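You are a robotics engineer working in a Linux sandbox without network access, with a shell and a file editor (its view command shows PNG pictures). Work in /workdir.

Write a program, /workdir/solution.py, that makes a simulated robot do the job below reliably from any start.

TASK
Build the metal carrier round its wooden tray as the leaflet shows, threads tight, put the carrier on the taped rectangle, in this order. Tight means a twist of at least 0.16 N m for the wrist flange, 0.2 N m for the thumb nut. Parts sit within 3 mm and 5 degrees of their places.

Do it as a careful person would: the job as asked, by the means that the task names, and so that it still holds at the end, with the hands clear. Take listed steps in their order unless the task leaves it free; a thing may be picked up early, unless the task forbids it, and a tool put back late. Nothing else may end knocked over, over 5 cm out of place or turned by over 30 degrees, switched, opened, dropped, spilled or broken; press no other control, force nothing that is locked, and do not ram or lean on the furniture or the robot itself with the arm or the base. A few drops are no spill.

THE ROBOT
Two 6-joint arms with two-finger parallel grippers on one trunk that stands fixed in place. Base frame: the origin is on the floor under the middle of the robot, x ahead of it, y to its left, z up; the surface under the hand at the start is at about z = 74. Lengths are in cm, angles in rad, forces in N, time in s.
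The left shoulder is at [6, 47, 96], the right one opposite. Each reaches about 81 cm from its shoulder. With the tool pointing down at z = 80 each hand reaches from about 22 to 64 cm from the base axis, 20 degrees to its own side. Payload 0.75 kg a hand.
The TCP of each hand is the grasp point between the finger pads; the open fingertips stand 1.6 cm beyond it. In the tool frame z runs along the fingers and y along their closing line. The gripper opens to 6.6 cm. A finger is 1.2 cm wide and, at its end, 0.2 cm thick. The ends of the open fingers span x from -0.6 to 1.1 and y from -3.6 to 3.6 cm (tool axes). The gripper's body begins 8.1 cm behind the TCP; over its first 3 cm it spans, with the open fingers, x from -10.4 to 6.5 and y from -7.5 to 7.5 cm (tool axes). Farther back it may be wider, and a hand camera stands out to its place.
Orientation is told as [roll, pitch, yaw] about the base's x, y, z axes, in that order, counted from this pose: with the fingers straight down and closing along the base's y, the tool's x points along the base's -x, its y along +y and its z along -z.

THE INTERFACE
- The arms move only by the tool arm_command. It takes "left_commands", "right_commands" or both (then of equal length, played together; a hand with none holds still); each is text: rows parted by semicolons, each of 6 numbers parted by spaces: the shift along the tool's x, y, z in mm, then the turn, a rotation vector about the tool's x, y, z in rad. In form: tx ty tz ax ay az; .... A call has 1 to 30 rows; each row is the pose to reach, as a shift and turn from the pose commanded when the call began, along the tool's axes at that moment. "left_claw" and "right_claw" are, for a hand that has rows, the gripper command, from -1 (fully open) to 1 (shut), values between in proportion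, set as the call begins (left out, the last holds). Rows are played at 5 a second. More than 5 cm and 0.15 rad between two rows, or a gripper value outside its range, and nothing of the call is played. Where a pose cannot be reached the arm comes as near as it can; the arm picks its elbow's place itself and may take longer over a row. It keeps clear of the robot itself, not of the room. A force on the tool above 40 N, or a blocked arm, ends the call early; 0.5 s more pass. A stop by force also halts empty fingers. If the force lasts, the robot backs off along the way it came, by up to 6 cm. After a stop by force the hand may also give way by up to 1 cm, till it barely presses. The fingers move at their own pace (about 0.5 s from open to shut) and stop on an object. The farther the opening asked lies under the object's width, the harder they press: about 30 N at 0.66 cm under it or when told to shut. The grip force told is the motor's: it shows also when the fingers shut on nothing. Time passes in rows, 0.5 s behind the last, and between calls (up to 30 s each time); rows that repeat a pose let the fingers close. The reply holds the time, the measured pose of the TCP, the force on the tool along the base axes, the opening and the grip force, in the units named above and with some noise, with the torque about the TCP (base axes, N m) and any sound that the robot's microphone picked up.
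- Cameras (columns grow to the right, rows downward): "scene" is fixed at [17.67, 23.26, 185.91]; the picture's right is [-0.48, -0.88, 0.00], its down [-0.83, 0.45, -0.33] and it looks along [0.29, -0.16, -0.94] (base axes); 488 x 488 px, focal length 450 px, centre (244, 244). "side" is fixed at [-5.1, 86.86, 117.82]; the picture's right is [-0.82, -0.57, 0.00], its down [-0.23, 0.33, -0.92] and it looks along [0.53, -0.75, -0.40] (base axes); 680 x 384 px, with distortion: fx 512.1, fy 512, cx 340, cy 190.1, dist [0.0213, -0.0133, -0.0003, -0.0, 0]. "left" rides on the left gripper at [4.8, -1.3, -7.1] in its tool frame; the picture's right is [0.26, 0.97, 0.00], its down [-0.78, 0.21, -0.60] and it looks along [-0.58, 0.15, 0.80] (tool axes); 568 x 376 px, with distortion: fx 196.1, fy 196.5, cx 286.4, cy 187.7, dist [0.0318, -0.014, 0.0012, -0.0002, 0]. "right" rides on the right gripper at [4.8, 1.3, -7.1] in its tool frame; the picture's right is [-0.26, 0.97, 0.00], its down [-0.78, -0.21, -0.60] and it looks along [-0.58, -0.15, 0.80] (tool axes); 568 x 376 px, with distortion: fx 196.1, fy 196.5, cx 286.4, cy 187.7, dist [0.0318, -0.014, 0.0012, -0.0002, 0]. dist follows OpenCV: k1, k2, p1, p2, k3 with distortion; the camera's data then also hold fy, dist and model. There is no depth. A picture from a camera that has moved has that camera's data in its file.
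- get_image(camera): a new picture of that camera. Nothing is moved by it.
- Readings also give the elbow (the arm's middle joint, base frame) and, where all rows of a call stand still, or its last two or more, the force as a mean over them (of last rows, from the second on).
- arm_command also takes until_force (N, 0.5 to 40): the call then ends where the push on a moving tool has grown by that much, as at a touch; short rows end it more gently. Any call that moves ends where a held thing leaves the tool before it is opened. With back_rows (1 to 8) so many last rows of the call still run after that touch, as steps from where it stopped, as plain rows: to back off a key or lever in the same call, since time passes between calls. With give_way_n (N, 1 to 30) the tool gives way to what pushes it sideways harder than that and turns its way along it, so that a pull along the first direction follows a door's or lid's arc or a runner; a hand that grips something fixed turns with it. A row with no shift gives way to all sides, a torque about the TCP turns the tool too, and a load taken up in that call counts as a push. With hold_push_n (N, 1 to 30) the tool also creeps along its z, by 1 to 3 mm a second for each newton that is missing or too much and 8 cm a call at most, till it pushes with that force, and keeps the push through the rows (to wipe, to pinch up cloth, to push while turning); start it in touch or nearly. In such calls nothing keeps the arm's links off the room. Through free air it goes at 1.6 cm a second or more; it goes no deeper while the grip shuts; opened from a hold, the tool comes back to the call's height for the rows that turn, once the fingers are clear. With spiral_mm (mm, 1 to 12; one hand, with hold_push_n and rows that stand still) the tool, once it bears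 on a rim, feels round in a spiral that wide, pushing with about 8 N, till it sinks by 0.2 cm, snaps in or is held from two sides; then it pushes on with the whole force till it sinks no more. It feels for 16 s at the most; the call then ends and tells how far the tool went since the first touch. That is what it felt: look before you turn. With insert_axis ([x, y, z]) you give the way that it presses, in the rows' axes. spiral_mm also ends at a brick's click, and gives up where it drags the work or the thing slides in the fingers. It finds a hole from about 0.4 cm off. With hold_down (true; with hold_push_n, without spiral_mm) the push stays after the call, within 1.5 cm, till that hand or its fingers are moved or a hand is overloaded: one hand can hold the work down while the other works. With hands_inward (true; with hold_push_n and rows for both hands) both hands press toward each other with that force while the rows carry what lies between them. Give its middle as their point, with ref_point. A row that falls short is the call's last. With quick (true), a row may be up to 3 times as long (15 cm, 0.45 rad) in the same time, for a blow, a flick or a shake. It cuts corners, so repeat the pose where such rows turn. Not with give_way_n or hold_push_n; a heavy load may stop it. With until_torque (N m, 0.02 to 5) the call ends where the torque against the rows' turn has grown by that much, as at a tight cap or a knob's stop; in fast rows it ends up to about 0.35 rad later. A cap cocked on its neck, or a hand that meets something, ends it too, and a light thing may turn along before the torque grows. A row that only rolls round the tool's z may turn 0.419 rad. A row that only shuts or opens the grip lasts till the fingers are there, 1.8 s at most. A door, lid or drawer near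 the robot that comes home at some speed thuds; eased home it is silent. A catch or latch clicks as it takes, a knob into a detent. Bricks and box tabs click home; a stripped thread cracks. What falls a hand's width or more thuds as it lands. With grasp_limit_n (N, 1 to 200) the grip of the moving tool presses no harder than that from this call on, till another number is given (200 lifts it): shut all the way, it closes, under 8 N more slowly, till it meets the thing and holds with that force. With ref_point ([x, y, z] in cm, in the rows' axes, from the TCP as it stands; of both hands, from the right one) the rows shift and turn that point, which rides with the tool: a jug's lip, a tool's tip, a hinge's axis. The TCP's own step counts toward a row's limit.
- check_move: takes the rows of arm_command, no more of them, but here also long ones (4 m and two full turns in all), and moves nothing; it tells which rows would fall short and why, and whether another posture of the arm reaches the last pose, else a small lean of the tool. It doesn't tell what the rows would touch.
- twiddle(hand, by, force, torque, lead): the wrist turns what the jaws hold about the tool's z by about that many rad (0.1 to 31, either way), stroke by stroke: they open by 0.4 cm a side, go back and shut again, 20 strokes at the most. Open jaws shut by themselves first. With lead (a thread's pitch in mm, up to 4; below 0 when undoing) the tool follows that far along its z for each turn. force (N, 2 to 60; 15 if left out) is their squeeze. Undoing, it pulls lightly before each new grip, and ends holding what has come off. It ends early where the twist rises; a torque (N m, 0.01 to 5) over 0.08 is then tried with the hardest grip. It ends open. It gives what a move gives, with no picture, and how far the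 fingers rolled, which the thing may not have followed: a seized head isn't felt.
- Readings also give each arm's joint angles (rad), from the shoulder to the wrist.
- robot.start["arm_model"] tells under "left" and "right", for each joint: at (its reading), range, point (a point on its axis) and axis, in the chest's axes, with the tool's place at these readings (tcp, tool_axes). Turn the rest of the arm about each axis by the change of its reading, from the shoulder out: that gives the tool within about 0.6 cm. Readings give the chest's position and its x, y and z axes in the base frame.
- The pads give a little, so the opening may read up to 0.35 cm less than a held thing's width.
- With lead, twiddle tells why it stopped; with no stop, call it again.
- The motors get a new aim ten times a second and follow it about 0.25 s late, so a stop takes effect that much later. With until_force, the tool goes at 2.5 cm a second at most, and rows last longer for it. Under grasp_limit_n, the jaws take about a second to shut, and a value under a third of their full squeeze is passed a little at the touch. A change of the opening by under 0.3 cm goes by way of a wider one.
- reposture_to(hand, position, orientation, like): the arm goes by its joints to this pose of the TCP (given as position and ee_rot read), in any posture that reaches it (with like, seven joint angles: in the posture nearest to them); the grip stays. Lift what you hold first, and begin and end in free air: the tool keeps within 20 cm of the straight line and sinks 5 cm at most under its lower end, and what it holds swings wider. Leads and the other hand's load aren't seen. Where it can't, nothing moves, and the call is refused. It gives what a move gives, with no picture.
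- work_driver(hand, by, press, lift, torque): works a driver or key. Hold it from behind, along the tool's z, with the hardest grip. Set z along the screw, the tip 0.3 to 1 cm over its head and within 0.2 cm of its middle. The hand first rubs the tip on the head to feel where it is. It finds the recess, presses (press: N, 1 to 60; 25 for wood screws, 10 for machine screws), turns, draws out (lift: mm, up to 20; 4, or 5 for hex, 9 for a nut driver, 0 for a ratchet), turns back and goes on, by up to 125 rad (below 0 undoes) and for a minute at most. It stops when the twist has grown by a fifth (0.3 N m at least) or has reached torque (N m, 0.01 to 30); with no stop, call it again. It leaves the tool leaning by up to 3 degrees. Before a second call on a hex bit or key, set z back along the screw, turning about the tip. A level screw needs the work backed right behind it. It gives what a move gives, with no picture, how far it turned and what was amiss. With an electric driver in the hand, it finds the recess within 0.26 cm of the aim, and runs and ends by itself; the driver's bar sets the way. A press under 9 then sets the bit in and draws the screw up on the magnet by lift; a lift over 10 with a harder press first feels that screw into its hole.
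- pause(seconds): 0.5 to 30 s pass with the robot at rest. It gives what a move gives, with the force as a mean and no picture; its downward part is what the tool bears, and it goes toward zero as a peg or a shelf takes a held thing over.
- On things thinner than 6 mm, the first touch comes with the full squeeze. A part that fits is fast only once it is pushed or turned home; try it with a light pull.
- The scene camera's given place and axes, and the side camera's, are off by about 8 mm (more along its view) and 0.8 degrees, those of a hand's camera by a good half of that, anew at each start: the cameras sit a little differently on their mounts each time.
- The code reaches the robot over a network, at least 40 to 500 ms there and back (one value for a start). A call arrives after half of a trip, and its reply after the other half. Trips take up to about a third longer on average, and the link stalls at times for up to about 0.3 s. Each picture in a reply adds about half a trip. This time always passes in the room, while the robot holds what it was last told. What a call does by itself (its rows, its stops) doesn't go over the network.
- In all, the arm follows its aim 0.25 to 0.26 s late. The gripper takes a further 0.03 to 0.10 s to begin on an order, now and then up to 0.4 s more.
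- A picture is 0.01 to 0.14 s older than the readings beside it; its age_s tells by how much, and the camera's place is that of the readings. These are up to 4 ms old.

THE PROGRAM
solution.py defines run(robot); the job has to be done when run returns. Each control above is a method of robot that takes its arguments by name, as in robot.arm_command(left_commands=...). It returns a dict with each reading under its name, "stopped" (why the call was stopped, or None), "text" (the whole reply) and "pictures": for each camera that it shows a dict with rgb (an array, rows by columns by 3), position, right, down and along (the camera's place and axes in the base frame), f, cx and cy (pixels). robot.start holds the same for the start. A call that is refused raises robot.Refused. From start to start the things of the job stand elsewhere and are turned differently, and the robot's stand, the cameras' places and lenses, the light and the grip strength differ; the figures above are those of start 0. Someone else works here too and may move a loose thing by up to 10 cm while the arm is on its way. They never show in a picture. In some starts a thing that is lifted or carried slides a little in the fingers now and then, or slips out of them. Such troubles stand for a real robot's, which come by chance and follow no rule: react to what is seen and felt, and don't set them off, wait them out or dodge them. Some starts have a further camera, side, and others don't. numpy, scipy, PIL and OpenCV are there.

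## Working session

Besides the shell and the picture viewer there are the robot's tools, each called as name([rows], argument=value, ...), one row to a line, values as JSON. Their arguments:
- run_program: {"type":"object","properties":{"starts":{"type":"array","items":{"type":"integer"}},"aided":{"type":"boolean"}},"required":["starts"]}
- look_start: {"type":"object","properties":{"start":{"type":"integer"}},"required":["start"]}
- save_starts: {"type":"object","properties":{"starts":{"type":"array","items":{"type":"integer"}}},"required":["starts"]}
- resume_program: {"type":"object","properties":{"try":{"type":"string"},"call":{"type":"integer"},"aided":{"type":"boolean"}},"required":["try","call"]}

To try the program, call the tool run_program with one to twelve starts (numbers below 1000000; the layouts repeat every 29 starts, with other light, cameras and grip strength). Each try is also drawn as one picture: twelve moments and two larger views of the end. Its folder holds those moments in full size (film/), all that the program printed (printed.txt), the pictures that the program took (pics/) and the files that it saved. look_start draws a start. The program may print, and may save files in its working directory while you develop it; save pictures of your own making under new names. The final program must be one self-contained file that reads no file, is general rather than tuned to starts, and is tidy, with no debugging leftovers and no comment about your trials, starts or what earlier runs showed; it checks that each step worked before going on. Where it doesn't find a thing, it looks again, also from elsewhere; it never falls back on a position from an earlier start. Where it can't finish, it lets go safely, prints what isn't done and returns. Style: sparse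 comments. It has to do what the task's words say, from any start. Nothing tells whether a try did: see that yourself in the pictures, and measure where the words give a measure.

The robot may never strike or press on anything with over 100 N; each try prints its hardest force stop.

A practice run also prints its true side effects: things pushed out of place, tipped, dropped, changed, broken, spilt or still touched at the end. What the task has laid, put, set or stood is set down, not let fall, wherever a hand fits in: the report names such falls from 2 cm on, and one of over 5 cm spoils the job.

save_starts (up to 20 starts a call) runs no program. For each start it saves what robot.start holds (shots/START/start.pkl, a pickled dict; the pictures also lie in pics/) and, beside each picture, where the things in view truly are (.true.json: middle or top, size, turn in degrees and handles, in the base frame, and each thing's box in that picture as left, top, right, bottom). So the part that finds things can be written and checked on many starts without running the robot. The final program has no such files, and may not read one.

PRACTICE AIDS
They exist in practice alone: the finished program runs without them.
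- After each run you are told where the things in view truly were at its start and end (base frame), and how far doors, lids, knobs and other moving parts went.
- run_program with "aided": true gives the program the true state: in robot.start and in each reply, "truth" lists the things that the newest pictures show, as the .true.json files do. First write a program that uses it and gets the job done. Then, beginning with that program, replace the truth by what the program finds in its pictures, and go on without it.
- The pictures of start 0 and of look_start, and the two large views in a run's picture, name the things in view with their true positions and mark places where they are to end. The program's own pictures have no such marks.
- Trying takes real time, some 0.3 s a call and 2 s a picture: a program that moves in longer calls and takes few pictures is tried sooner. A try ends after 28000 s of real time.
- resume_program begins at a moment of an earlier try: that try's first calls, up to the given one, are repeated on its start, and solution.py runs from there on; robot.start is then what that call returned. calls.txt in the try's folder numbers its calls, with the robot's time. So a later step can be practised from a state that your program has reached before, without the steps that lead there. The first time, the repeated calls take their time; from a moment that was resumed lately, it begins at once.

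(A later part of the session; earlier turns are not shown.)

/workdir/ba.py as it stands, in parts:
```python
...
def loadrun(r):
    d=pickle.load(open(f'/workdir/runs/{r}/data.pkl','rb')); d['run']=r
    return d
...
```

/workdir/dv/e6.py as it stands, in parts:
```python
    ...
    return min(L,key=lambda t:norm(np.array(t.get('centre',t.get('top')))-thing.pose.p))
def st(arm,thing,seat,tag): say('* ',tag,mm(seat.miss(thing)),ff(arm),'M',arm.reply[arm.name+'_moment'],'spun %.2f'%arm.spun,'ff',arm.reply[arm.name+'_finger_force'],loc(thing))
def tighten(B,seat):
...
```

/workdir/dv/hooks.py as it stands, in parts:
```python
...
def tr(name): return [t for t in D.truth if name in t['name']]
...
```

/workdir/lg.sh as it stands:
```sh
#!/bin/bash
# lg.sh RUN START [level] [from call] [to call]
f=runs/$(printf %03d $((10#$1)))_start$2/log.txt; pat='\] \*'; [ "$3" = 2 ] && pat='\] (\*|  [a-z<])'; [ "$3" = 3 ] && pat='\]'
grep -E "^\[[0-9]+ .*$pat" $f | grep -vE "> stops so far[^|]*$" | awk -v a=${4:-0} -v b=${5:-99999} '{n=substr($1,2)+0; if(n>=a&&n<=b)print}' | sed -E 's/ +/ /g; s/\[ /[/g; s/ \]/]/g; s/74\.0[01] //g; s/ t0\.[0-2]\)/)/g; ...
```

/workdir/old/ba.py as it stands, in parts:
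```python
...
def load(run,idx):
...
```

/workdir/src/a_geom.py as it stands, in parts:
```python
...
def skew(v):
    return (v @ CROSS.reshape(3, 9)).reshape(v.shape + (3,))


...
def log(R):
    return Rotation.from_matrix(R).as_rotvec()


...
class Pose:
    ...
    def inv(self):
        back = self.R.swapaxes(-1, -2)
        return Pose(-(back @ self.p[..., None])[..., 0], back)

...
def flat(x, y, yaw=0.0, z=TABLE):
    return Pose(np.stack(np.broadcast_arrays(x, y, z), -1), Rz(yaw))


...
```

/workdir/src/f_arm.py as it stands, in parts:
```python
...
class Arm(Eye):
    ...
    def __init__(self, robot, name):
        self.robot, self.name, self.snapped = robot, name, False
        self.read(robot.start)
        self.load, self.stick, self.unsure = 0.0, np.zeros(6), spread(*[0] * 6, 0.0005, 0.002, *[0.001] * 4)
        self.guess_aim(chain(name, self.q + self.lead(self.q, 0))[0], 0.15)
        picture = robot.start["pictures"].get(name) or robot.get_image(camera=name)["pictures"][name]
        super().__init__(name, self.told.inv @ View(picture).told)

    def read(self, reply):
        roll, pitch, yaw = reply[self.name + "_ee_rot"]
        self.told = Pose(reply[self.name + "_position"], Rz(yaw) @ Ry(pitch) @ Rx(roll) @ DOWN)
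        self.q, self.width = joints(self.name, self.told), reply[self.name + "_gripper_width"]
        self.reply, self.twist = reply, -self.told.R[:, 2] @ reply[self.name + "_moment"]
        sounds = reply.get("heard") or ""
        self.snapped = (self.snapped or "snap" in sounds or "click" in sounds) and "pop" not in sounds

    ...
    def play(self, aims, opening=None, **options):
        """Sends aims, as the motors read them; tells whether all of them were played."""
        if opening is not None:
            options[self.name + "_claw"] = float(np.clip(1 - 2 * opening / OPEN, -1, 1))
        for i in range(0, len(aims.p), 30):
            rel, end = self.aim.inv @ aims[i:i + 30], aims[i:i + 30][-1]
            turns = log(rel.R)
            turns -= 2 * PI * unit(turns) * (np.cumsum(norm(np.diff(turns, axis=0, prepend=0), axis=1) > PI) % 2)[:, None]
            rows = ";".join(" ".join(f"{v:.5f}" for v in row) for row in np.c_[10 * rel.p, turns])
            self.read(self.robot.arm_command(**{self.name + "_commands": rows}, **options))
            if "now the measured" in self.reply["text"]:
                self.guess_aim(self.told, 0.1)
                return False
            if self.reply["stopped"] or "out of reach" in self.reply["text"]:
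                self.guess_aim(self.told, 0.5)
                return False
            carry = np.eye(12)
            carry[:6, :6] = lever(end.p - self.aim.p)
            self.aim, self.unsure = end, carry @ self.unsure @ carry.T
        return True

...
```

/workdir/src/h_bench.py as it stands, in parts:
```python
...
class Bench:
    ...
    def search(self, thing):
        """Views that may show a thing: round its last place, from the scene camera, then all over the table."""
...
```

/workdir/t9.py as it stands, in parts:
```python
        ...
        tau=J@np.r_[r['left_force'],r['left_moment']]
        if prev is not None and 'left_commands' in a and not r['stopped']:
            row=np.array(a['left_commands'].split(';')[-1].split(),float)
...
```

```bash
cd /workdir && for s in 4 6 7 8 9 10 12 14 16; do echo == $s; W=170 ./lg.sh 14 $s 1 | grep -E "TROUBLE|END" | head -13; done
```

```text
== 4
[307 563s p84] * TROUBLE the plate has slipped out check_hold<take<fetch<install<persist
== 6
[248 509s p74] * TROUBLE the cartridge has slipped out check_hold<sight<align<insert<install<persist
== 7
[143 291s p52] * TROUBLE the fingers miss the cartridge grasp<take<fetch<install<persist
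[364 689s p105] * TROUBLE the head is not where it should be measure<come_to<grasp<take<relay<<genexpr><fetch<install<persist
[903 1716s p184] * TROUBLE the coupler cannot be brought to its place fetch<install<persist
[903 1716s p184] * TROUBLE the coupler cannot be brought to its place fetch<install<persist
[903 1716s p184] * TROUBLE the coupler cannot be brought to its place fetch<install<persist
[903 1716s p184] * TROUBLE the coupler cannot be brought to its place fetch<install<persist
[903 1716s p184] * TROUBLE the coupler cannot be brought to its place fetch<install<persist
== 8
[137 304s p43] * TROUBLE the left arm does not reach far enough line<align<insert<install<persist
[141 318s p43] * TROUBLE the left arm is held up go<travel<bring<install<persist
[145 327s p43] * TROUBLE the left arm is held up go<travel<bring<install<persist
[149 334s p43] * TROUBLE the left arm is held up go<travel<bring<install<persist
[153 342s p43] * TROUBLE the left arm is held up go<travel<bring<install<persist
== 9
[413 889s p111] * TROUBLE the left arm is held up go<travel<bring<install<persist
[417 898s p111] * TROUBLE the left arm is held up go<travel<bring<install<persist
[421 905s p111] * TROUBLE the left arm is held up go<travel<bring<install<persist
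[425 913s p111] * TROUBLE the left arm is held up go<travel<bring<install<persist
[429 922s p111] * TROUBLE the left arm is held up go<travel<bring<install<persist
[523 1111s p134] * TROUBLE the nut is not where it should be measure<come_to<grasp<take<relay<<genexpr><fetch<install<persist
== 10
[489 880s p135] * TROUBLE the cartridge is not where it should be measure<sight<align<insert<install<persist
[493 888s p135] * TROUBLE the left arm is held up go<travel<bring<install<persist
[497 894s p135] * TROUBLE the left arm is held up go<travel<bring<install<persist
[501 899s p135] * TROUBLE the left arm is held up go<travel<bring<install<persist
[505 906s p135] * TROUBLE the left arm is held up go<travel<bring<install<persist
== 12
[217 437s p77] * TROUBLE the cartridge has slipped out check_hold<take<fetch<install<persist
== 14
[41 98s p17] * TROUBLE the fingers miss the tray grasp<take<fetch<install<persist
[238 456s p63] * TROUBLE the plate has slipped out check_hold<go<travel<bring<install<persist
== 16
[155 306s p53] * TROUBLE the cartridge does not sit right inspect<install<persist
[273 499s p81] * TROUBLE the cartridge has slipped out check_hold<go<travel<bring<install<persist
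```

View /workdir/runs/014_start3/film.png

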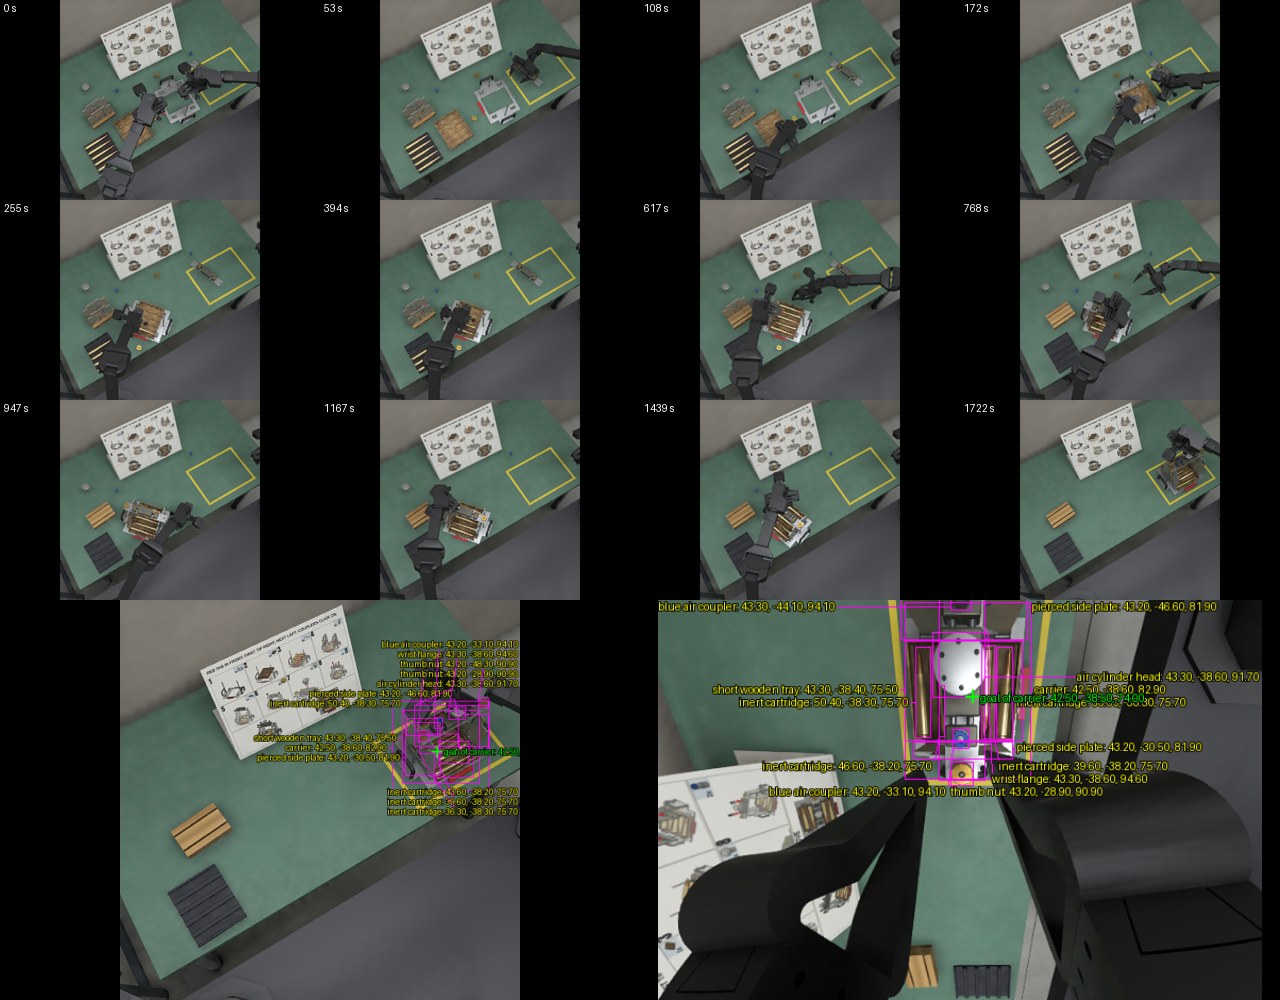

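```bash
cd /workdir && for s in 1 3; do echo == $s; W=150 ./lg.sh 14 $s 1 | grep -E "installed|take" | head -22; done; cat vw.py | head -40
```

```text
== 1
[46 113s p21] * take left tray (40.31 26.06 y119.0) lean30 skew0 cost0.6
[86 200s p31] * installed tray [0.03 -0.17 -0.03|-0.2 0.1 -0.2] T[-0.03 -0.09 1.5] y-1 t0
[105 251s p36] * take left cartridge (46.46 46.92 75.37 y-87.0) lean0 skew0 cost0.0
[129 300s p42] * installed cartridge [-0.01 0.24 -0.10|0.0 -0.8 2.2] T[0.03 -6.6 1.7] y95 t91
[129 300s p42] * take left cartridge (43.14 46.79 75.37 y-87.0) lean0 skew0 cost0.0
[153 349s p48] * installed cartridge [0.15 -0.04 0.03|-0.0 -0.9 -0.3] T[-0.29 -3.4 1.7] y-87 t91
[153 349s p48] * take left cartridge (39.63 46.63 75.37 y-87.0) lean-15 skew0 cost0.2
[175 397s p54] * installed cartridge [-0.11 0.16 0.09|0.0 -1.2 0.8] T[-0.05 0.1 1.7] y94 t91
[175 397s p54] * take left cartridge (36.28 46.45 75.37 y-87.0) lean0 skew0 cost0.0
[202 449s p60] * installed cartridge [-0.13 -0.07 0.15|-0.0 -1.2 -0.2] T[-0.31 3.52 1.7] y-87 t91
[202 449s p60] * take left cartridge (32.85 46.26 75.37 y-86.9) lean0 skew0 cost0.1
[229 499s p66] * installed cartridge [-0.10 -0.19 0.03|-0.0 -0.6 -1.4] T[-0.07 6.6 1.7] y91 t91
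[229 499s p66] * take left plate (66.39 43.29 75.00 y148.2) lean30 skew0 cost3.4
[584 1274s p141] * installed plate [-0.00 0.06 0.06|0.5 0.0 0.0] T[-8.16 0.09 7.9] y-180 t0
[584 1274s p141] * take left plate (70.80 41.22 75.00 y148.3) lean30 skew18 cost11.3
[700 1498s p179] * take left plate (42.03 29.84 74.50 y80.1 t6.0) lean15 skew0 cost0.7
[730 1554s p189] * installed plate [-0.03 -0.10 -0.08|-0.3 0.2 0.1] T[8.12 -0.08 7.9] y-180 t0
[730 1554s p189] * take right head (57.31 -28.91 y133.1) lean15 skew0 cost0.2
[749 1603s p193] * take left head (36.22 0.30 74.08 y-44.7) lean-15 skew0 cost0.2
[792 1692s p203] * installed head [-0.05 -0.03 0.11|0.5 -0.2 -0.0] T[-0.01 -0.09 17.7] y-180 t0
[792 1692s p203] * take right nut (31.94 -5.99 y-0.1) lean0 skew0 cost0.0
[810 1729s p207] * take left nut (29.94 0.07 73.98 y0.3) lean0 skew0 cost0.0
== 3
[40 100s p17] * take left tray (39.08 21.56 y94.2) lean15 skew0 cost0.2
[86 169s p31] * installed tray [0.08 0.17 -0.13|0.0 0.1 -0.1] T[0.14 0.11 1.5] y0 t0
[86 169s p31] * take left nut (38.67 8.78 y-0.2) lean0 skew0 cost0.0
[118 229s p39] * take left cartridge (43.17 41.59 75.37 y-86.5) lean0 skew0 cost0.0
[141 264s p45] * installed cartridge [0.23 0.26 -0.01|-0.0 0.8 0.6] T[0.32 -6.5 1.7] y92 t91
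[141 264s p45] * take left cartridge (39.79 41.34 75.37 y-86.4) lean0 skew0 cost0.0
[263 478s p66] * installed cartridge [0.08 -0.25 0.19|0.0 0.2 -0.2] T[-0.16 -3.28 1.7] y-88 t91
[263 478s p66] * take left cartridge (36.41 41.06 75.38 y-86.5) lean-15 skew0 cost0.2
[284 508s p72] * installed cartridge [0.05 -0.08 0.01|-0.0 0.4 0.5] T[0.02 -0.2 1.7] y93 t91
[284 508s p72] * take left cartridge (32.93 40.86 75.38 y-86.4) lean0 skew0 cost0.2
[308 546s p78] * installed cartridge [-0.05 0.24 -0.10|-0.0 -1.0 -0.1] T[-0.04 3.06 1.7] y-87 t91
[308 546s p78] * take left cartridge (29.40 40.67 75.38 y-86.5) lean15 skew0 cost0.2
[330 581s p84] * installed cartridge [0.05 -0.13 0.04|-0.0 -0.3 -0.1] T[0.14 6.78 1.7] y92 t91
[330 581s p84] * take left plate (52.66 32.86 75.00 y6.9) lean-15 skew0 cost0.7
[358 624s p94] * installed plate [0.27 -0.01 0.16|0.1 1.4 0.3] T[-8.04 0.02 7.9] y-180 t0
[358 624s p94] * take left plate (57.78 33.56 75.00 y6.8) lean-15 skew0 cost1.0
[389 671s p104] * installed plate [0.02 -0.03 0.02|-0.2 -0.3 -0.1] T[8.17 0.02 7.9] y-180 t0
[389 671s p104] * take right head (47.39 -31.59 y18.1) lean0 skew0 cost0.0
[406 705s p108] * take left head (35.17 -7.83 74.07 y135.0 t0.3) lean-30 skew0 cost0.7
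[452 785s p118] * installed head [0.04 0.03 0.06|-0.5 -0.2 -0.3] T[0.07 0.02 17.7] y0 t0
[452 785s p118] * take left nut (28.76 24.02 y0.5) lean0 skew0 cost0.0
[473 821s p124] * installed nut [-0.08 -0.04 0.49|-0.0 -0.1 -0.0] T[-9.74 -0.02 17.5] y176 t0
# vw.py RUN:START:pic[,pic..][:r|a|c] ... [s=scale] [c=cols]   r raw, a all believed things, default = fits; add z to crop to the last fit
from ba import *
def show(spec,s):
    run,st,pics,*mode=spec.split(':'); mode=(mode or [''])[0]; d=loadrun('%03d_start%s'%(int(run),st)); out=[]
    for i in map(int,pics.split(',')):
        v=view_of(d,i); S=v.p['state']
        fits={f['i']:f for f in v.p['fits']}
        items=[(SH(S[j][0]),Pose(*f['rel'])) for j,f in fits.items()]
        if 'a' in mode: items=[(SH(n),v.cam.inv@Pose(*T)) for n,T in S if T is not None]
        if 'l' in mode: items=items[-1:]
        crop=None
        if 'z' in mode:
            sh,rel=items[-1]; uv=v.project(rel(visible(v,sh,rel,v.fing)[:,:3])); a=np.maximum(uv.min(0)-25,0).astype(int); b=(uv.max(0)+25).astype(int); crop=(*a,*b)
        out.append(lab(draw(v,[] if 'r' in mode else items,s,crop,v.fing,col=(255,255,0),gam=.75),'%s p%d'%(st,i)))
    return out
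if __name__=='__main__':
    o=dict(a.split('=') for a in sys.argv[1:] if '=' in a)
    ims=[i for a in sys.argv[1:] if '=' not in a for i in show(a,int(o.get('s',1)))]
    mont(ims,int(o.get('c',min(len(ims),3 if o.get('s','1')=='1' else 2))))
```

```bash
cd /workdir && cat ba.py | head -40; python - <<'E'
from ba import *
for st in (3,11):
    d=loadrun('014_start%d'%st)
    last=None
    for p in d['pics']:
        T=p.get('truth') or []
        c=[t for t in T if 'cartridge' in t['name']]; C=[t for t in T if t['name']=='carrier']; tr=[t for t in T if 'tray' in t['name']]
        if len(c)==5 and C and tr and p['t']>500:
            F=flat(*tr[0]['centre'][:2],np.radians(C[0]['yaw']))
            L=sorted([(np.round(F.inv(np.array(t['centre']))[:2],1).tolist(),int((t['yaw']-C[0]['yaw']+180)%360-180),t['tilt']) for t in c],key=lambda a:a[0][1])
            key=[(a[1]//20,a[2]//10) for a in L]
            if key!=last: print(st,p['n'],int(p['t']),L)
            last=key
    print(c[0])
E
```

```text
from dev import *
import inspect
from scipy.spatial import cKDTree
MAKE=dict(leaflet=leaflet_shape,rectangle=tape_shape,carrier=carrier_shape,tray=tray_shape,pad=pad_shape,rack=rack_shape,head=head_shape,flange=flange_shape,nut=nut_shape,coupler=coupler_shape,cartridge=cartridge_shape,plate=plate_shape)
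_S={}
def SH(n):
    if n not in _S: _S[n]=MAKE[n]()
    return _S[n]
def loadrun(r):
    d=pickle.load(open(f'/workdir/runs/{r}/data.pkl','rb')); d['run']=r
    return d
def view_of(d,i):
    p=dict(d['pics'][i]); p['rgb']=cv2.imdecode(p['rgb'],1); v=View(p); v.p=p; v.i=i; v.run=d['run']
    x=d['x'][p['cam']] if 0 else p['x']
    m=Pose(*p['mount']).nudged(x[6:])
    v.mount=m
    v.cam=m if p['cam']=='scene' else chain(p['cam'],p['q']+x[:6])[0]@m
    v.fing=[] if p['cam']=='scene' else [(finger_shape(round(p['width'],1)),m.inv,0.12)]
    return v
def others_of(v,skip,rel=None):
    out=list(v.fing)
    fix=Pose() if rel is None else rel@(v.cam.inv@Pose(*v.p['state'][skip][1])).inv
    for j,(n,T) in enumerate(v.p['state']):
        if T is not None and j!=skip and len(SH(n).solids) and norm(T[0]-v.cam.p)<50: out.append((SH(n),fix@v.cam.inv@Pose(*T),0.06))
    return out
def collect(runs,name,far=28,part=.3):
    out=[]
    for r in runs:
        d=loadrun(r)
        for i,p in enumerate(d['pics']):
            fs={f['i']:f for f in p['fits'] if p['state'][f['i']][0]==name and f['part']>part and f['share']>.5 and norm(f['rel'][0])<far}
            if fs and p['cam']!='scene':
                v=view_of(d,i)
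                for f in fs.values():
                    rel=Pose(*f['rel']); out.append([v,rel,others_of(v,f['i'],rel)])
    return out
def dims(make): return {k:p.default for k,p in inspect.signature(make).parameters.items()}
def bundle(items,make,free=None,D=None,sig=(2,1.5,1,1,1),sd=0.3,px=2.5,prior=(.15,.15,.15,.006),fixed=(),zprior=.08):
    D0={**dims(make),**(D or {})}; D=dict(D0); free=[k for k in (free or D) if k not in fixed]; n=len(free); r0=[it[1] for it in items]
    for s in sig:
3 280 503 [([-9.4, -27.9], 147, 91), ([-12.1, -25.9], 147, 91), ([0.1, -6.8], 91, 91), ([-0.1, -3.1], -88, 91), ([0.1, -0.1], 93, 91)]
3 295 530 [([-9.4, -27.9], 147, 91), ([0.1, -6.8], 91, 91), ([-0.1, -3.1], -88, 91), ([0.1, -0.1], 93, 91), ([0.2, 3.7], -88, 91)]
3 318 566 [([0.1, -6.8], 91, 91), ([-0.1, -3.1], -88, 91), ([0.1, -0.1], 93, 91), ([0.0, 3.2], -87, 91), ([0.1, 6.8], 91, 90)]
3 330 580 [([0.1, -6.8], 91, 91), ([-0.0, -3.3], -87, 91), ([0.0, 0.2], -92, 91), ([0.1, 3.6], -90, 91), ([0.2, 6.6], 92, 91)]
3 807 1398 [([-0.0, -6.9], 90, 91), ([-0.2, -3.5], 81, 91), ([0.0, 0.1], 113, 91), ([0.0, 3.3], -89, 91), ([0.2, 7.0], -98, 91)]
3 980 1666 [([-0.2, -7.1], 90, 91), ([-0.2, -3.7], 88, 91), ([-0.2, 0.1], -104, 91), ([-0.0, 3.3], -88, 91), ([0.0, 7.1], -92, 91)]
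3 982 1672 [([-0.2, -7.1], 90, 91), ([-0.2, -3.7], 88, 91), ([-0.2, 0.1], -98, 91), ([-0.1, 3.2], -88, 91), ([0.0, 7.0], -92, 91)]
{'name': 'inert cartridge', 'centre': [50.4, -38.3, 75.7], 'size': [2.0, 2.0, 13.6], 'yaw': 178.0, 'tilt': 91, 'foot_top_z': [74.4, 77.0]}
11 269 500 [([0.1, -6.7], 92, 91), ([-0.1, -3.4], -87, 91), ([0.1, -0.1], 92, 91), ([-0.2, 3.3], -82, 91), ([-0.2, 6.5], 92, 91)]
11 600 1110 [([0.0, -6.9], 91, 91), ([-0.1, -3.6], -87, 91), ([-0.0, -0.1], 91, 91), ([-0.2, 3.2], -80, 91), ([-0.2, 6.5], 92, 91)]
11 670 1234 [([0.2, -6.7], 92, 91), ([-0.1, -3.5], -86, 91), ([0.1, -0.1], 92, 91), ([-0.1, 3.2], -81, 91), ([-0.1, 6.6], 93, 91)]
11 798 1456 [([0.1, -6.6], 93, 91), ([-0.1, -3.4], -88, 91), ([0.0, 0.0], 92, 91), ([-0.2, 3.2], -71, 91), ([-0.2, 7.0], -93, 91)]
11 826 1496 [([0.2, -7.1], 90, 91), ([-0.0, -3.4], -89, 91), ([0.1, 0.1], 92, 91), ([-0.1, 3.2], -84, 91), ([-0.1, 6.5], 93, 91)]
{'name': 'inert cartridge', 'centre': [45.1, -43.2, 75.7], 'size': [2.0, 2.0, 13.6], 'yaw': 3.0, 'tilt': 91, 'foot_top_z': [74.4, 77.0]}
```

```bash
cd /workdir && echo == 4; W=200 ./lg.sh 14 4 3 295 310 | head -30; echo == 6;  W=200 ./lg.sh 14 6 2 228 250 | head -30; echo == 12;  W=200 ./lg.sh 14 12 2 205 220 | head; echo == 14; W=200 ./lg.sh 14 14 2 225 240 | head; echo == 16;  W=200 ./lg.sh 14 16 2 255 275 | head
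```

```text
== 4
[296 537s p83] 81 right carrier sh0.98 ti1.00 pa0.30 off0.5 d [0.01 0.07 0.01] [-0. -0. -0.1]
[296 537s p83] 81 right plate sh0.91 ti0.50 pa0.83 off0.5 d [-0.01 -0.09 -0.04] [-0.3 -0. -0.2]
[296 537s p83] 82 left carrier sh0.96 ti0.82 pa0.45 off0.5 d [-0.04 -0.1 -0.01] [-0. -0. 0.1]
[296 537s p83] 82 left plate sh0.95 ti0.50 pa0.82 off0.9 d [-0.02 -0.24 -0.02] [0.7 0. 0.5]
[296 537s p83] * installed plate [0.16 0.06 0.06|0.4 0.6 -0.0] T[-8.07 0.12 7.9] y0 t0
[296 537s p83] * take left plate (65.05 44.14 75.00 y11.7) lean30 skew-6 cost7.4
[301 551s p84] 83 left rack sh0.99 ti1.00 pa0.43 off0.2 d [0.01 -0. -0.] [0. -0. 0.1]
[301 551s p84] 83 left plate sh0.89 ti0.50 pa0.84 off0.4 d [-0.01 0.02 0.03] [-0. -0.1 0.1]
[303 554s p84] settle True 1 [0.11 0.04 0.04|0.2 -0.2 -0.1]
[304 556s p84] settle True 0 [-0.01 0.09 -0.07|0.4 0.0 -0.1]
[306 562s p84] <arm_command> stopped in row 11 (left hand): the held thing left the tool; the commanded pose is now the measured one
[307 563s p84] * TROUBLE the plate has slipped out check_hold<take<fetch<install<persist
[310 566s p85] hunt 84 plate NO {'ease': 0.0}
== 6
[228 472s p70] sight cartridge [0.06 -0.32 2.67|0.0 0.1 -0.1] w1.77 F[2. -0. 3.] T[0.01 3.74 4.4] y-89 t90
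[228 472s p70] aligned [0.06 -0.32 2.67|0.0 0.1 -0.1]
[231 477s p70] dipped [0.01 -0.02 1.41|0.0 0.5 -0.1] w1.77 F[0. 0. 3.] T[0.09 3.68 3.2] y-88 t91
[233 481s p70] lower True calls 2 [-0.01 -0.08 0.04|0.0 0.0 -0.0] w1.77 F[0. 0. 3.] T[0.09 3.68 1.8] y-90 t90
[234 481s p71] sight cartridge [-0.04 -0.31 0.05|-0.0 -0.4 -0.1] w1.77 F[0. 0. 3.] T[0.09 3.68 1.8] y-90 t90
[238 487s p72] * installed cartridge [-0.18 -0.31 0.03|-0.0 -0.6 -0.4] T[0.09 3.68 1.7] y-88 t91
[238 487s p72] * take left cartridge (31.50 32.01 75.38 y-94.2) lean0 skew0 cost0.0
[247 503s p74] taken w1.74 F[-1. 2. -9.] inhand [0.03 0.05 0.11] T[11.38 20.58 5.2] y-37 t91
[248 509s p74] * TROUBLE the cartridge has slipped out check_hold<sight<align<insert<install<persist
== 12
[205 414s p75] sight cartridge [-0.12 0.12 0.07|-0.0 3.5 0.6] w1.73 F[1. -2. 4.] T[-0.16 -6.7 2.] y111 t96
[209 420s p76] * installed cartridge [-0.14 0.26 0.01|-0.0 3.3 1.6] T[-0.29 -6.52 1.7] y93 t91
[209 420s p76] * take left cartridge (37.98 41.55 75.38 y-90.7) lean0 skew0 cost0.1
[217 437s p77] <arm_command> stopped in row 10 (left hand): the held thing left the tool; the commanded pose is now the measured one
[217 437s p77] * TROUBLE the cartridge has slipped out check_hold<take<fetch<install<persist
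== 14
[226 429s p61] * installed cartridge [0.17 -0.10 0.05|0.0 0.1 -0.6] T[0.41 6.78 1.7] y91 t91
[226 429s p61] * STEP 5 the side plates
[226 429s p61] * take left plate (54.14 30.52 75.00 y10.5) lean0 skew0 cost0.6
[236 445s p63] taken w0.36 F[2. -0. -8.] inhand [0.42 1.68 -0.43|-6.9 1.9 -0.4] T[-17.74 16.38 12.2] y110 t0
[238 456s p63] <arm_command> stops so far: 1, the hardest at 43 N | stopped in row 18 (left hand): the force on the tool passed its limit at 43 N (the readings are from after the stop); the commanded 
[238 456s p63] * TROUBLE the plate has slipped out check_hold<go<travel<bring<install<persist
== 16
[257 470s p77] dipped [-0.07 -0.31 1.25|0.0 0.6 -0.2] w1.76 F[-2. 2. 4.] T[-0.13 -0.64 2.9] y93 t91
[259 474s p77] lower True calls 2 [0.20 0.00 0.06|0.0 -0.2 0.1] w1.76 F[-2. 2. 8.] T[0.18 -0.32 1.7] y92 t91
[260 474s p78] sight cartridge [0.18 -0.21 0.03|0.0 -0.1 0.4] w1.76 F[-2. 2. 8.] T[0.18 -0.32 1.7] y92 t91
[264 480s p79] * installed cartridge [0.16 0.29 -0.03|0.0 -0.6 0.3] T[0.14 0.09 1.7] y-93 t91
[264 480s p79] * take left cartridge (32.58 41.28 75.37 y-99.1) lean0 skew0 cost0.1
[272 495s p81] taken w1.86 F[-2. 2. -9.] inhand [-0.09 0.03 0.07] T[-24.3 -10.82 5.2] y101 t91
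[273 499s p81] <arm_command> heard: thud | stopped in row 12 (left hand): the held thing left the tool; the commanded pose is now the measured one
[273 499s p81] * TROUBLE the cartridge has slipped out check_hold<go<travel<bring<install<persist
```

```bash
cd /workdir && cat > cl.py <<'E'
# cl.py RUN START from to : calls with width, force, position
import sys,pickle,numpy as np
d=pickle.load(open('/workdir/runs/%03d_start%s/data.pkl'%(int(sys.argv[1]),sys.argv[2]),'rb'))
for i in range(int(sys.argv[3]),int(sys.argv[4])+1):
    k,a,r=d['calls'][i-1]
    if k=='get_image': print(i,'%.1f'%r['time'],'pic',a['camera']); continue
    h='left' if 'left_commands' in a else 'right'
    rows=a[h+'_commands'].split(';'); last=np.array(rows[-1].split(),float)
    print(i,'%.1f'%r['time'],h[0],len(rows),np.round(last[:3]).astype(int),{k.replace(h+'_',''):round(v,2) for k,v in a.items() if 'commands' not in k} or '',np.round(r[h+'_position'],1),'w%.2f g%.0f'%(r[h+'_gripper_width'],r[h+'_finger_force']),np.round(r[h+'_force']).astype(int),(r['stopped'] or '')[:70],r.get('heard') or '')
E
for a in "4 303 307" "6 241 248" "12 213 217" "14 233 238" "16 268 273"; do echo $a; python cl.py 14 $a; done
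```

```text
4 303 307
303 554.0 l 2 [-3  3  1]  [63.8 46.8 91.7] w2.25 g0 [-8 -2  1]  
304 555.8 l 6 [-11  -1  20]  [63.9 46.9 89.5] w2.25 g0 [4 1 5]  
305 558.6 l 8 [  6  -3 -12] {'grasp_limit_n': 8, 'claw': 1.0} [63.9 47.  89.5] w0.38 g8 [-5  0  0]  
306 561.5 l 11 [ 27  -4 -48]  [63.9 47.1 93.8] w0.02 g25 [1 1 1] stopped in row 11 (left hand): the held thing left the tool; the comma 
307 563.2 l 5 [ 11  -3 -19] {'grasp_limit_n': 200, 'claw': 1.0} [64.1 47.2 94.2] w0.02 g26 [-5 -1 -6]  
6 241 248
241 494.0 l 3 [-3  0 16]  [31.2 32.4 78.1] w2.78 g0 [-2  2  4]  
242 495.2 l 2 [ 1 -1 -3]  [31.1 32.5 78.2] w2.78 g0 [ 0 -1 -3]  
243 497.0 l 5 [ 0 -4 21]  [31.  32.5 76.7] w2.78 g0 [ 4 -2  8]  
244 498.3 l 2 [-1  3 -1]  [31.  32.5 76.7] w2.81 g1 [ 0  0 13]  
245 500.1 l 5 [ 0  2 -6] {'grasp_limit_n': 200, 'claw': 1.0} [31.  32.5 76.7] w1.74 g33 [ 0  1 -1]  
246 502.9 l 10 [  2   3 -44]  [30.9 32.6 80.5] w1.74 g33 [-1  2 -9]  
12 213 217
213 429.0 l 2 [-1 -1  8]  [38.6 43.  78.2] w2.92 g0 [4 0 5]  
214 430.7 l 5 [ 1 -1 16]  [38.6 43.  76.7] w2.91 g0 [-1  0 10]  
215 431.9 l 2 [-1  2 -1]  [38.6 43.  76.7] w2.89 g0 [-4  2 10]  
216 433.7 l 5 [ 0  3 -7] {'grasp_limit_n': 200, 'claw': 1.0} [38.7 42.9 76.8] w1.77 g28 [-1  0 -1]  
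217 436.8 l 10 [  2   8 -45]  [38.8 42.9 80.8] w0.00 g22 [3 0 1] stopped in row 10 (left hand): the held thing left the tool; the comma 
14 233 238
233 440.1 l 2 [0 0 0]  [54.3 32.5 89.7] w2.32 g0 [-4  2 -4]  
234 441.7 l 5 [-1  2  3] {'grasp_limit_n': 200, 'claw': 1.0} [54.3 32.5 89.7] w0.36 g33 [ 7 -2  0]  
235 444.6 l 11 [  2  -3 -53]  [54.2 32.6 93.4] w0.36 g33 [ 2  0 -8]  
16 268 273
268 489.1 l 5 [-1 -5 17]  [33.  43.8 76.7] w2.76 g0 [1 0 8]  
269 490.2 l 2 [0 3 0]  [33.  43.8 76.7] w2.80 g2 [-11   2  14]  
270 492.0 l 5 [ 1  2 -5] {'grasp_limit_n': 200, 'claw': 1.0} [33.  43.8 76.7] w1.86 g33 [-1  0  0]  
271 494.8 l 10 [  3   3 -43]  [33.  44.  80.5] w1.86 g33 [-2  2 -9]  Traceback (most recent call last):
  File "/workdir/cl.py", line 6, in <module>
    if k=='get_image': print(i,'%.1f'%r['time'],'pic',a['camera']); continue
                                      ~^^^^^^^^
KeyError: 'time'
Traceback (most recent call last):
  File "/workdir/cl.py", line 6, in <module>
    if k=='get_image': print(i,'%.1f'%r['time'],'pic',a['camera']); continue
                                      ~^^^^^^^^
KeyError: 'time'
Traceback (most recent call last):
  File "/workdir/cl.py", line 6, in <module>
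    if k=='get_image': print(i,'%.1f'%r['time'],'pic',a['camera']); continue
                                      ~^^^^^^^^
KeyError: 'time'
```

```bash
cd /workdir && sed -i "s/print(i,'%.1f'%r\['time'\],'pic',a\['camera'\])/print(i,'pic',a['camera'])/" cl.py && python cl.py 14 6 248 248;  python cl.py 14 14 237 240; python cl.py 14 16 273 273; W=220 ./lg.sh 14 14 3 226 238; python - <<'E'
import pickle,glob
for s in (1,3,4,6,7,8,9,10,11,12,14,16):
    d=pickle.load(open('/workdir/runs/014_start%d/data.pkl'%s,'rb'))
    print(s,[(i+1,r.get('heard')) for i,(k,a,r) in enumerate(d['calls']) if r.get('heard') and 'thud' in r.get('heard')], [i+1 for i,(k,a,r) in enumerate(d['calls']) if 'left the tool' in (r.get('stopped') or '')])
E
```

```text
248 508.7 l 21 [-163   31   -7]  [30.7 16.  81.2] w0.03 g25 [-7 11  2]  
237 451.8 l 30 [  43  156 -160]  [ 39.7  24.5 109.4] w0.36 g33 [ 8 -5 -2]  
238 455.9 l 21 [-43 -40 175]  [ 35.8  22.8 102.1] w0.03 g34 [ 2 -1 -8] stopped in row 18 (left hand): the force on the tool passed its limit  
239 457.1 l 3 [ 0 -1 -8] {'claw': 0.58} [ 35.8  22.8 103.2] w1.47 g0 [ 2  0 -6]  
240 458.4 l 3 [18 18 43]  [ 37.6  21.  100.7] w1.47 g0 [1 0 6]  
273 498.9 l 30 [-177  130 -205]  [40.3 35.2 97.6] w0.01 g26 [ 3 -2  4] stopped in row 12 (left hand): the held thing left the tool; the comma thud
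[226 429s p61] 60 left carrier sh0.85 ti1.00 pa0.09 off1.0 d [0.13 0.09 0.01] [-0. -0. -0.9]
[226 429s p61] 60 left tray sh0.85 ti1.00 pa0.29 off3.2 d [0.43 -0.25 -0.07] [0.1 -0.1 0.5]
[226 429s p61] 60 left cartridge sh0.93 ti1.00 pa0.69 off1.1 d [-0.29 0.19 0.] [0. -0. -0.9]
[226 429s p61] * installed cartridge [0.17 -0.10 0.05|0.0 0.1 -0.6] T[0.41 6.78 1.7] y91 t91
[226 429s p61] * STEP 5 the side plates
[226 429s p61] * take left plate (54.14 30.52 75.00 y10.5) lean0 skew0 cost0.6
[228 433s p62] 61 left rack sh0.98 ti1.00 pa0.12 off0.7 d [0.07 0.2 0.] [0. -0. -0.1]
[228 433s p62] 61 left plate sh0.81 ti0.50 pa0.68 off0.7 d [0.07 -0.02 0.02] [0. -0.1 0.1]
[229 435s p62] settle True 0 [-0.01 0.00 -0.02|-0.1 -0.3 0.1]
[233 440s p62] settle True 3 [-0.05 -0.04 -0.09|0.1 -0.2 -0.1]
[236 445s p63] 62 left plate sh0.87 ti0.50 pa0.51 off1.1 d [0.06 0.1 0.06] [0.3 0.1 0.1]
[236 445s p63] 62 left plate sh1.00 ti0.50 pa0.51 off3.1 d [-1.54 -0.7 0.91] [-2.9 6.3 0.4]
[236 445s p63] taken w0.36 F[2. -0. -8.] inhand [0.42 1.68 -0.43|-6.9 1.9 -0.4] T[-17.74 16.38 12.2] y110 t0
[238 456s p63] <arm_command> stops so far: 1, the hardest at 43 N | stopped in row 18 (left hand): the force on the tool passed its limit at 43 N (the readings are from after the stop); the commanded pose is now the meas
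[238 456s p63] * TROUBLE the plate has slipped out check_hold<go<travel<bring<install<persist
1 [] []
3 [] []
4 [] [306]
6 [] []
7 [] []
8 [] []
9 [(416, 'thud')] []
10 [] []
11 [] []
12 [] [217]
14 [] []
16 [(273, 'thud')] [273]
```

```bash
cd /workdir && python vw.py 14:14:62,63,64:r 14:6:74,75,76:r c=3
```

```text
(no output)
```

View /workdir/v/a.png

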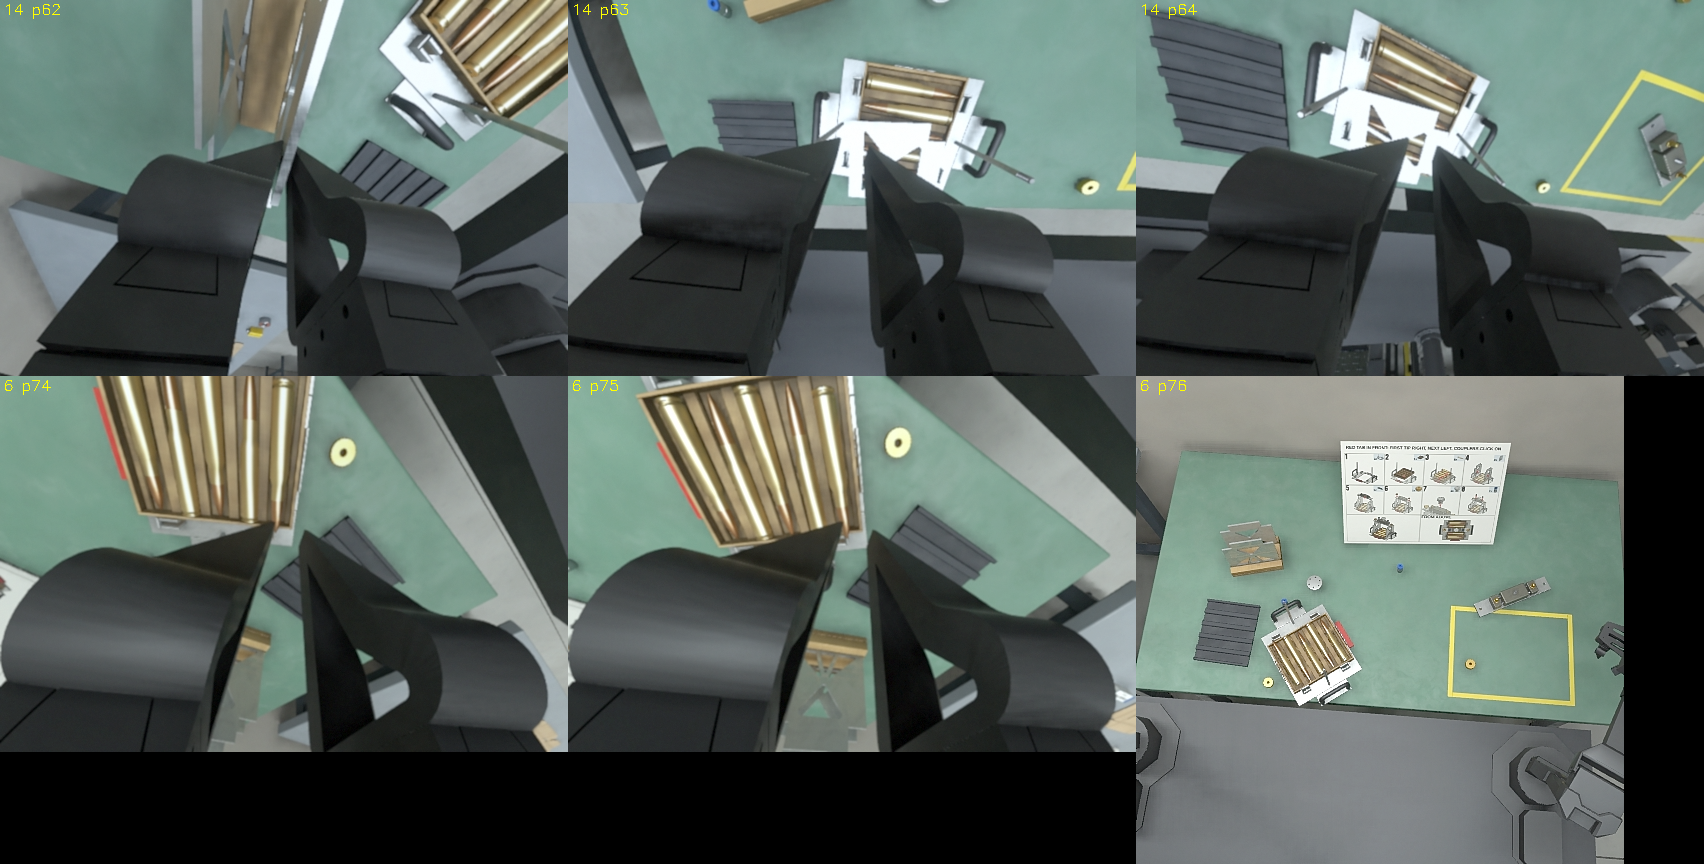

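```bash
cd /workdir && python - <<'E'
import re,numpy as np
for s in (1,3,4,6,7,8,9,10,11,12,14,16):
    L=open('/workdir/runs/014_start%d/log.txt'%s).read().split('\n'); out=[]; cur=None
    for l in L:
        m=re.search(r'\* take (\w)\w+ (\w+).*lean(-?\d+) skew(-?\d+)',l)
        if m: cur=m.groups()
        m=re.search(r'taken w([\d.]+).*inhand \[([^\]]*)\]',l)
        if m:
            v=np.array(m.group(2).replace('|',' ').split(),float)
            if cur[1]=='cartridge': out.append('c%s/%.2f'%(m.group(1),v[2])+('(x%.1f)'%v[0] if abs(v[0])>.3 else ''))
            elif np.abs(v[:3]).max()>.45: out.append('%s%s'%(cur[1],np.round(v,1)))
        if 'slipped' in l: out.append('SLIP:'+cur[1])
    print(s,' '.join(out))
E
```

```text
1 c1.72/0.23 c1.80/0.11 c1.73/0.25 c1.84/0.09 c1.77/0.23 plate[ 0.3  1.9  0.2 -6.5  1.6 -3.7] plate[-0.5  1.9 -0.3 -6.  -1.7 -4.3]
3 c1.82/0.13 c1.78/0.12 c1.70/0.15 c1.77/0.14 c1.70/0.19
4 c1.79/0.18 c1.79/0.04 c1.76/0.11 c1.83/0.10 c1.71/0.08 SLIP:plate SLIP:plate SLIP:plate
6 c1.78/0.15 c1.80/0.12 c1.70/0.18 c1.77/0.12 c1.74/0.11 SLIP:cartridge SLIP:cartridge SLIP:cartridge
7 c1.74/0.14 c1.82/0.13 c1.74/0.13 c1.78/0.09 c1.83/2.38 plate[ 0.5 -0.1  0.1  0.9  2.5 -0.6]
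8 
9 c1.70/0.07 c1.80/0.02 c1.75/0.11 c1.81/0.02 c1.77/0.17
10 c1.72/-0.00 c1.77/0.18 c1.73/0.15 c1.78/0.20 c2.14/3.49
11 c1.74/0.19 c1.83/0.07 c1.78/0.22 c1.77/0.11 c1.86/0.12(x-0.3)
12 c1.73/0.15 SLIP:cartridge SLIP:cartridge SLIP:cartridge
14 c1.71/0.13 c1.77/0.15 c1.73/0.12 c1.74/0.13 c1.73/0.16 plate[ 0.4  1.7 -0.4 -6.9  1.9 -0.4] SLIP:plate SLIP:plate SLIP:plate
16 c1.73/0.11 c1.74/0.36 c1.79/0.13 c1.73/0.17 c1.86/0.07 SLIP:cartridge SLIP:cartridge SLIP:cartridge
```

```bash
cd /workdir && echo == 8; W=200 ./lg.sh 14 8 2 60 145 | tail -32; python cl.py 14 8 133 142
```

```text
== 8
[75 174s p29] watch 1 dist 23 [-0.76 -0.15 0.64]
[77 174s p31] sight tray [-0.04 -0.04 4.20|0.5 0.2 0.2] w0.35 F[-8. 16. 2.] T[0.01 -0. 5.8] y-180 t0
[80 178s p33] sight tray [-0.14 0.07 3.05|0.0 -0.1 -0.1] w0.35 F[3. -4. 4.] T[-0.09 0.1 4.6] y179 t0
[80 178s p33] aligned [-0.14 0.07 3.05|0.0 -0.1 -0.1]
[84 186s p33] dipped [-0.02 -0.05 2.08|-0.0 -0.2 0.2] w0.35 F[-0. 1. 6.] T[-0.19 0. 3.7] y-180 t1
[89 200s p33] feel [-0.27 -0.08 1.46|-0.1 0.9 0.5] -> [0.03 0.09 1.00|0.2 0.2 0.5] w0.35 F[-6. 13. 5.]
[92 210s p33] feel [-0.23 -0.05 1.06|-0.0 0.6 0.5] -> [-0.14 0.01 0.94|0.3 0.5 0.7] w0.35 F[-0. 1. 8.]
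[93 212s p33] lower False calls 9 [-0.32 -0.01 1.00|-0.1 1.2 0.4] w0.35 F[-1. 1. 11.] T[-0.39 0.11 2.8] y-180 t9
[96 214s p35] sight tray [-0.50 0.02 3.07|-0.5 8.7 0.6] w0.35 F[1. -2. -9.] T[-0.39 0.11 4.7] y-180 t9
[100 221s p37] sight tray [-0.15 0.09 3.14|0.2 0.1 0.0] w0.35 F[-9. 21. 1.] T[-0.19 0.1 4.8] y179 t0
[100 221s p37] aligned [-0.15 0.09 3.14|0.2 0.1 0.0]
[107 233s p37] dipped [0.06 -0.08 1.84|0.3 0.5 0.1] w0.35 F[-6. 16. 4.] T[-0.19 0.1 3.5] y179 t1
[110 244s p37] feel [-0.22 -0.20 1.67|-0.2 0.7 0.2] -> [-0.06 0.07 0.95|0.0 0.2 0.1] w0.35 F[2. -8. 6.]
[113 254s p37] feel [-0.35 -0.17 1.02|-0.2 1.1 0.3] -> [-0.20 -0.05 0.94|-0.1 0.8 0.4] w0.35 F[-1. 1. 9.]
[114 256s p37] lower False calls 7 [-0.25 -0.15 1.01|-0.2 0.6 0.0] w0.35 F[-6. 16. 8.] T[-0.49 0.01 2.7] y179 t9
[117 258s p39] sight tray [-0.61 -0.05 2.91|-0.3 8.5 0.0] w0.35 F[-1. 1. -8.] T[-0.49 0.01 4.5] y179 t9
[121 266s p41] sight tray [-0.27 0.05 3.03|0.0 0.5 0.1] w0.35 F[-4. 13. 1.] T[-0.29 0.11 4.6] y-180 t0
[121 266s p41] aligned [-0.27 0.05 3.03|0.0 0.5 0.1]
[124 272s p41] dipped [-0.00 0.12 1.91|0.3 0.0 0.3] w0.35 F[3. -7. 5.] T[-0.18 0.2 3.6] y179 t1
[129 286s p41] feel [-0.21 0.01 1.04|-0.3 0.6 0.1] -> [-0.23 0.04 0.98|-0.1 0.7 -0.1] w0.35 F[-1. 3. 9.]
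[132 296s p41] feel [-0.34 -0.01 1.03|-0.4 0.8 -0.0] -> [-0.28 0.05 0.95|-0.2 0.8 0.0] w0.35 F[1. -4. 9.]
[133 298s p41] lower False calls 9 [-0.27 0.03 0.99|-0.4 0.7 -0.0] w0.35 F[-10. 24. 5.] T[-0.48 0.21 2.8] y179 t9
[136 301s p43] sight tray [-0.69 -0.04 3.27|-0.8 9.0 -0.2] w0.35 F[4. -11. -6.] T[-0.69 0.01 4.9] y179 t9
[137 304s p43] * TROUBLE the left arm does not reach far enough line<align<insert<install<persist
[139 314s p43] <arm_command> left hand out of reach, approached as far as the arm can: row 23 (row 23: joint 2 at its end (1 is at the shoulder); short by 1.1 cm and 0.035 rad)
[140 316s p43] <arm_command> left hand out of reach, approached as far as the arm can: row 4 (row 4: joint 2 at its end (1 is at the shoulder); short by 0.8 cm and 0.017 rad)
[141 318s p43] <arm_command> left hand out of reach, approached as far as the arm can: row 7 (row 7: joint 2 at its end (1 is at the shoulder); short by 0.6 cm and 0.017 rad)
[141 318s p43] * TROUBLE the left arm is held up go<travel<bring<install<persist
[143 323s p43] <arm_command> left hand out of reach, approached as far as the arm can: row 9 (row 9: joint 2 at its end (1 is at the shoulder); short by 1.1 cm and 0.017 rad)
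[144 324s p43] <arm_command> left hand out of reach, approached as far as the arm can: row 4 (row 4: joint 2 at its end (1 is at the shoulder); short by 1.0 cm and 0.017 rad)
[145 327s p43] <arm_command> left hand out of reach, approached as far as the arm can: row 7 (row 7: joint 2 at its end (1 is at the shoulder); short by 0.6 cm and 0.017 rad)
[145 327s p43] * TROUBLE the left arm is held up go<travel<bring<install<persist
133 298.2 l 6 [-5  2 -5]  [ 27.  -13.3  78.5] w0.35 g26 [-10  24   5]  
134 300.6 l 8 [-24   3 -53]  [ 27.1 -13.4  80.7] w0.35 g26 [  4 -11  -6]  
135 pic right
136 pic left
137 304.3 l 3 [ -6   0 -10]  [ 27.1 -13.6  82. ] w0.35 g26 [ 0  2 -7]  
138 308.1 r 15 [ 237  -19 -293]  [ 30.8 -54.4 104.2] w6.60 g0 [10 -4  1]  
139 313.9 l 25 [122 -29  88]  [24.5 -8.9 77.7] w0.81 g26 [-8  9 19]  
140 315.5 l 9 [27  4 44]  [24.  -8.7 77.2] w0.85 g25 [  2 -28  20]  
141 317.8 l 15 [24  8 39]  [24.4 -8.1 76.8] w0.87 g26 [  2 -24  22]  
142 320.0 l 7 [ -2  -2 -58]  [25.3 -7.2 78.2] w0.52 g26 [  7 -27  -2]  
```

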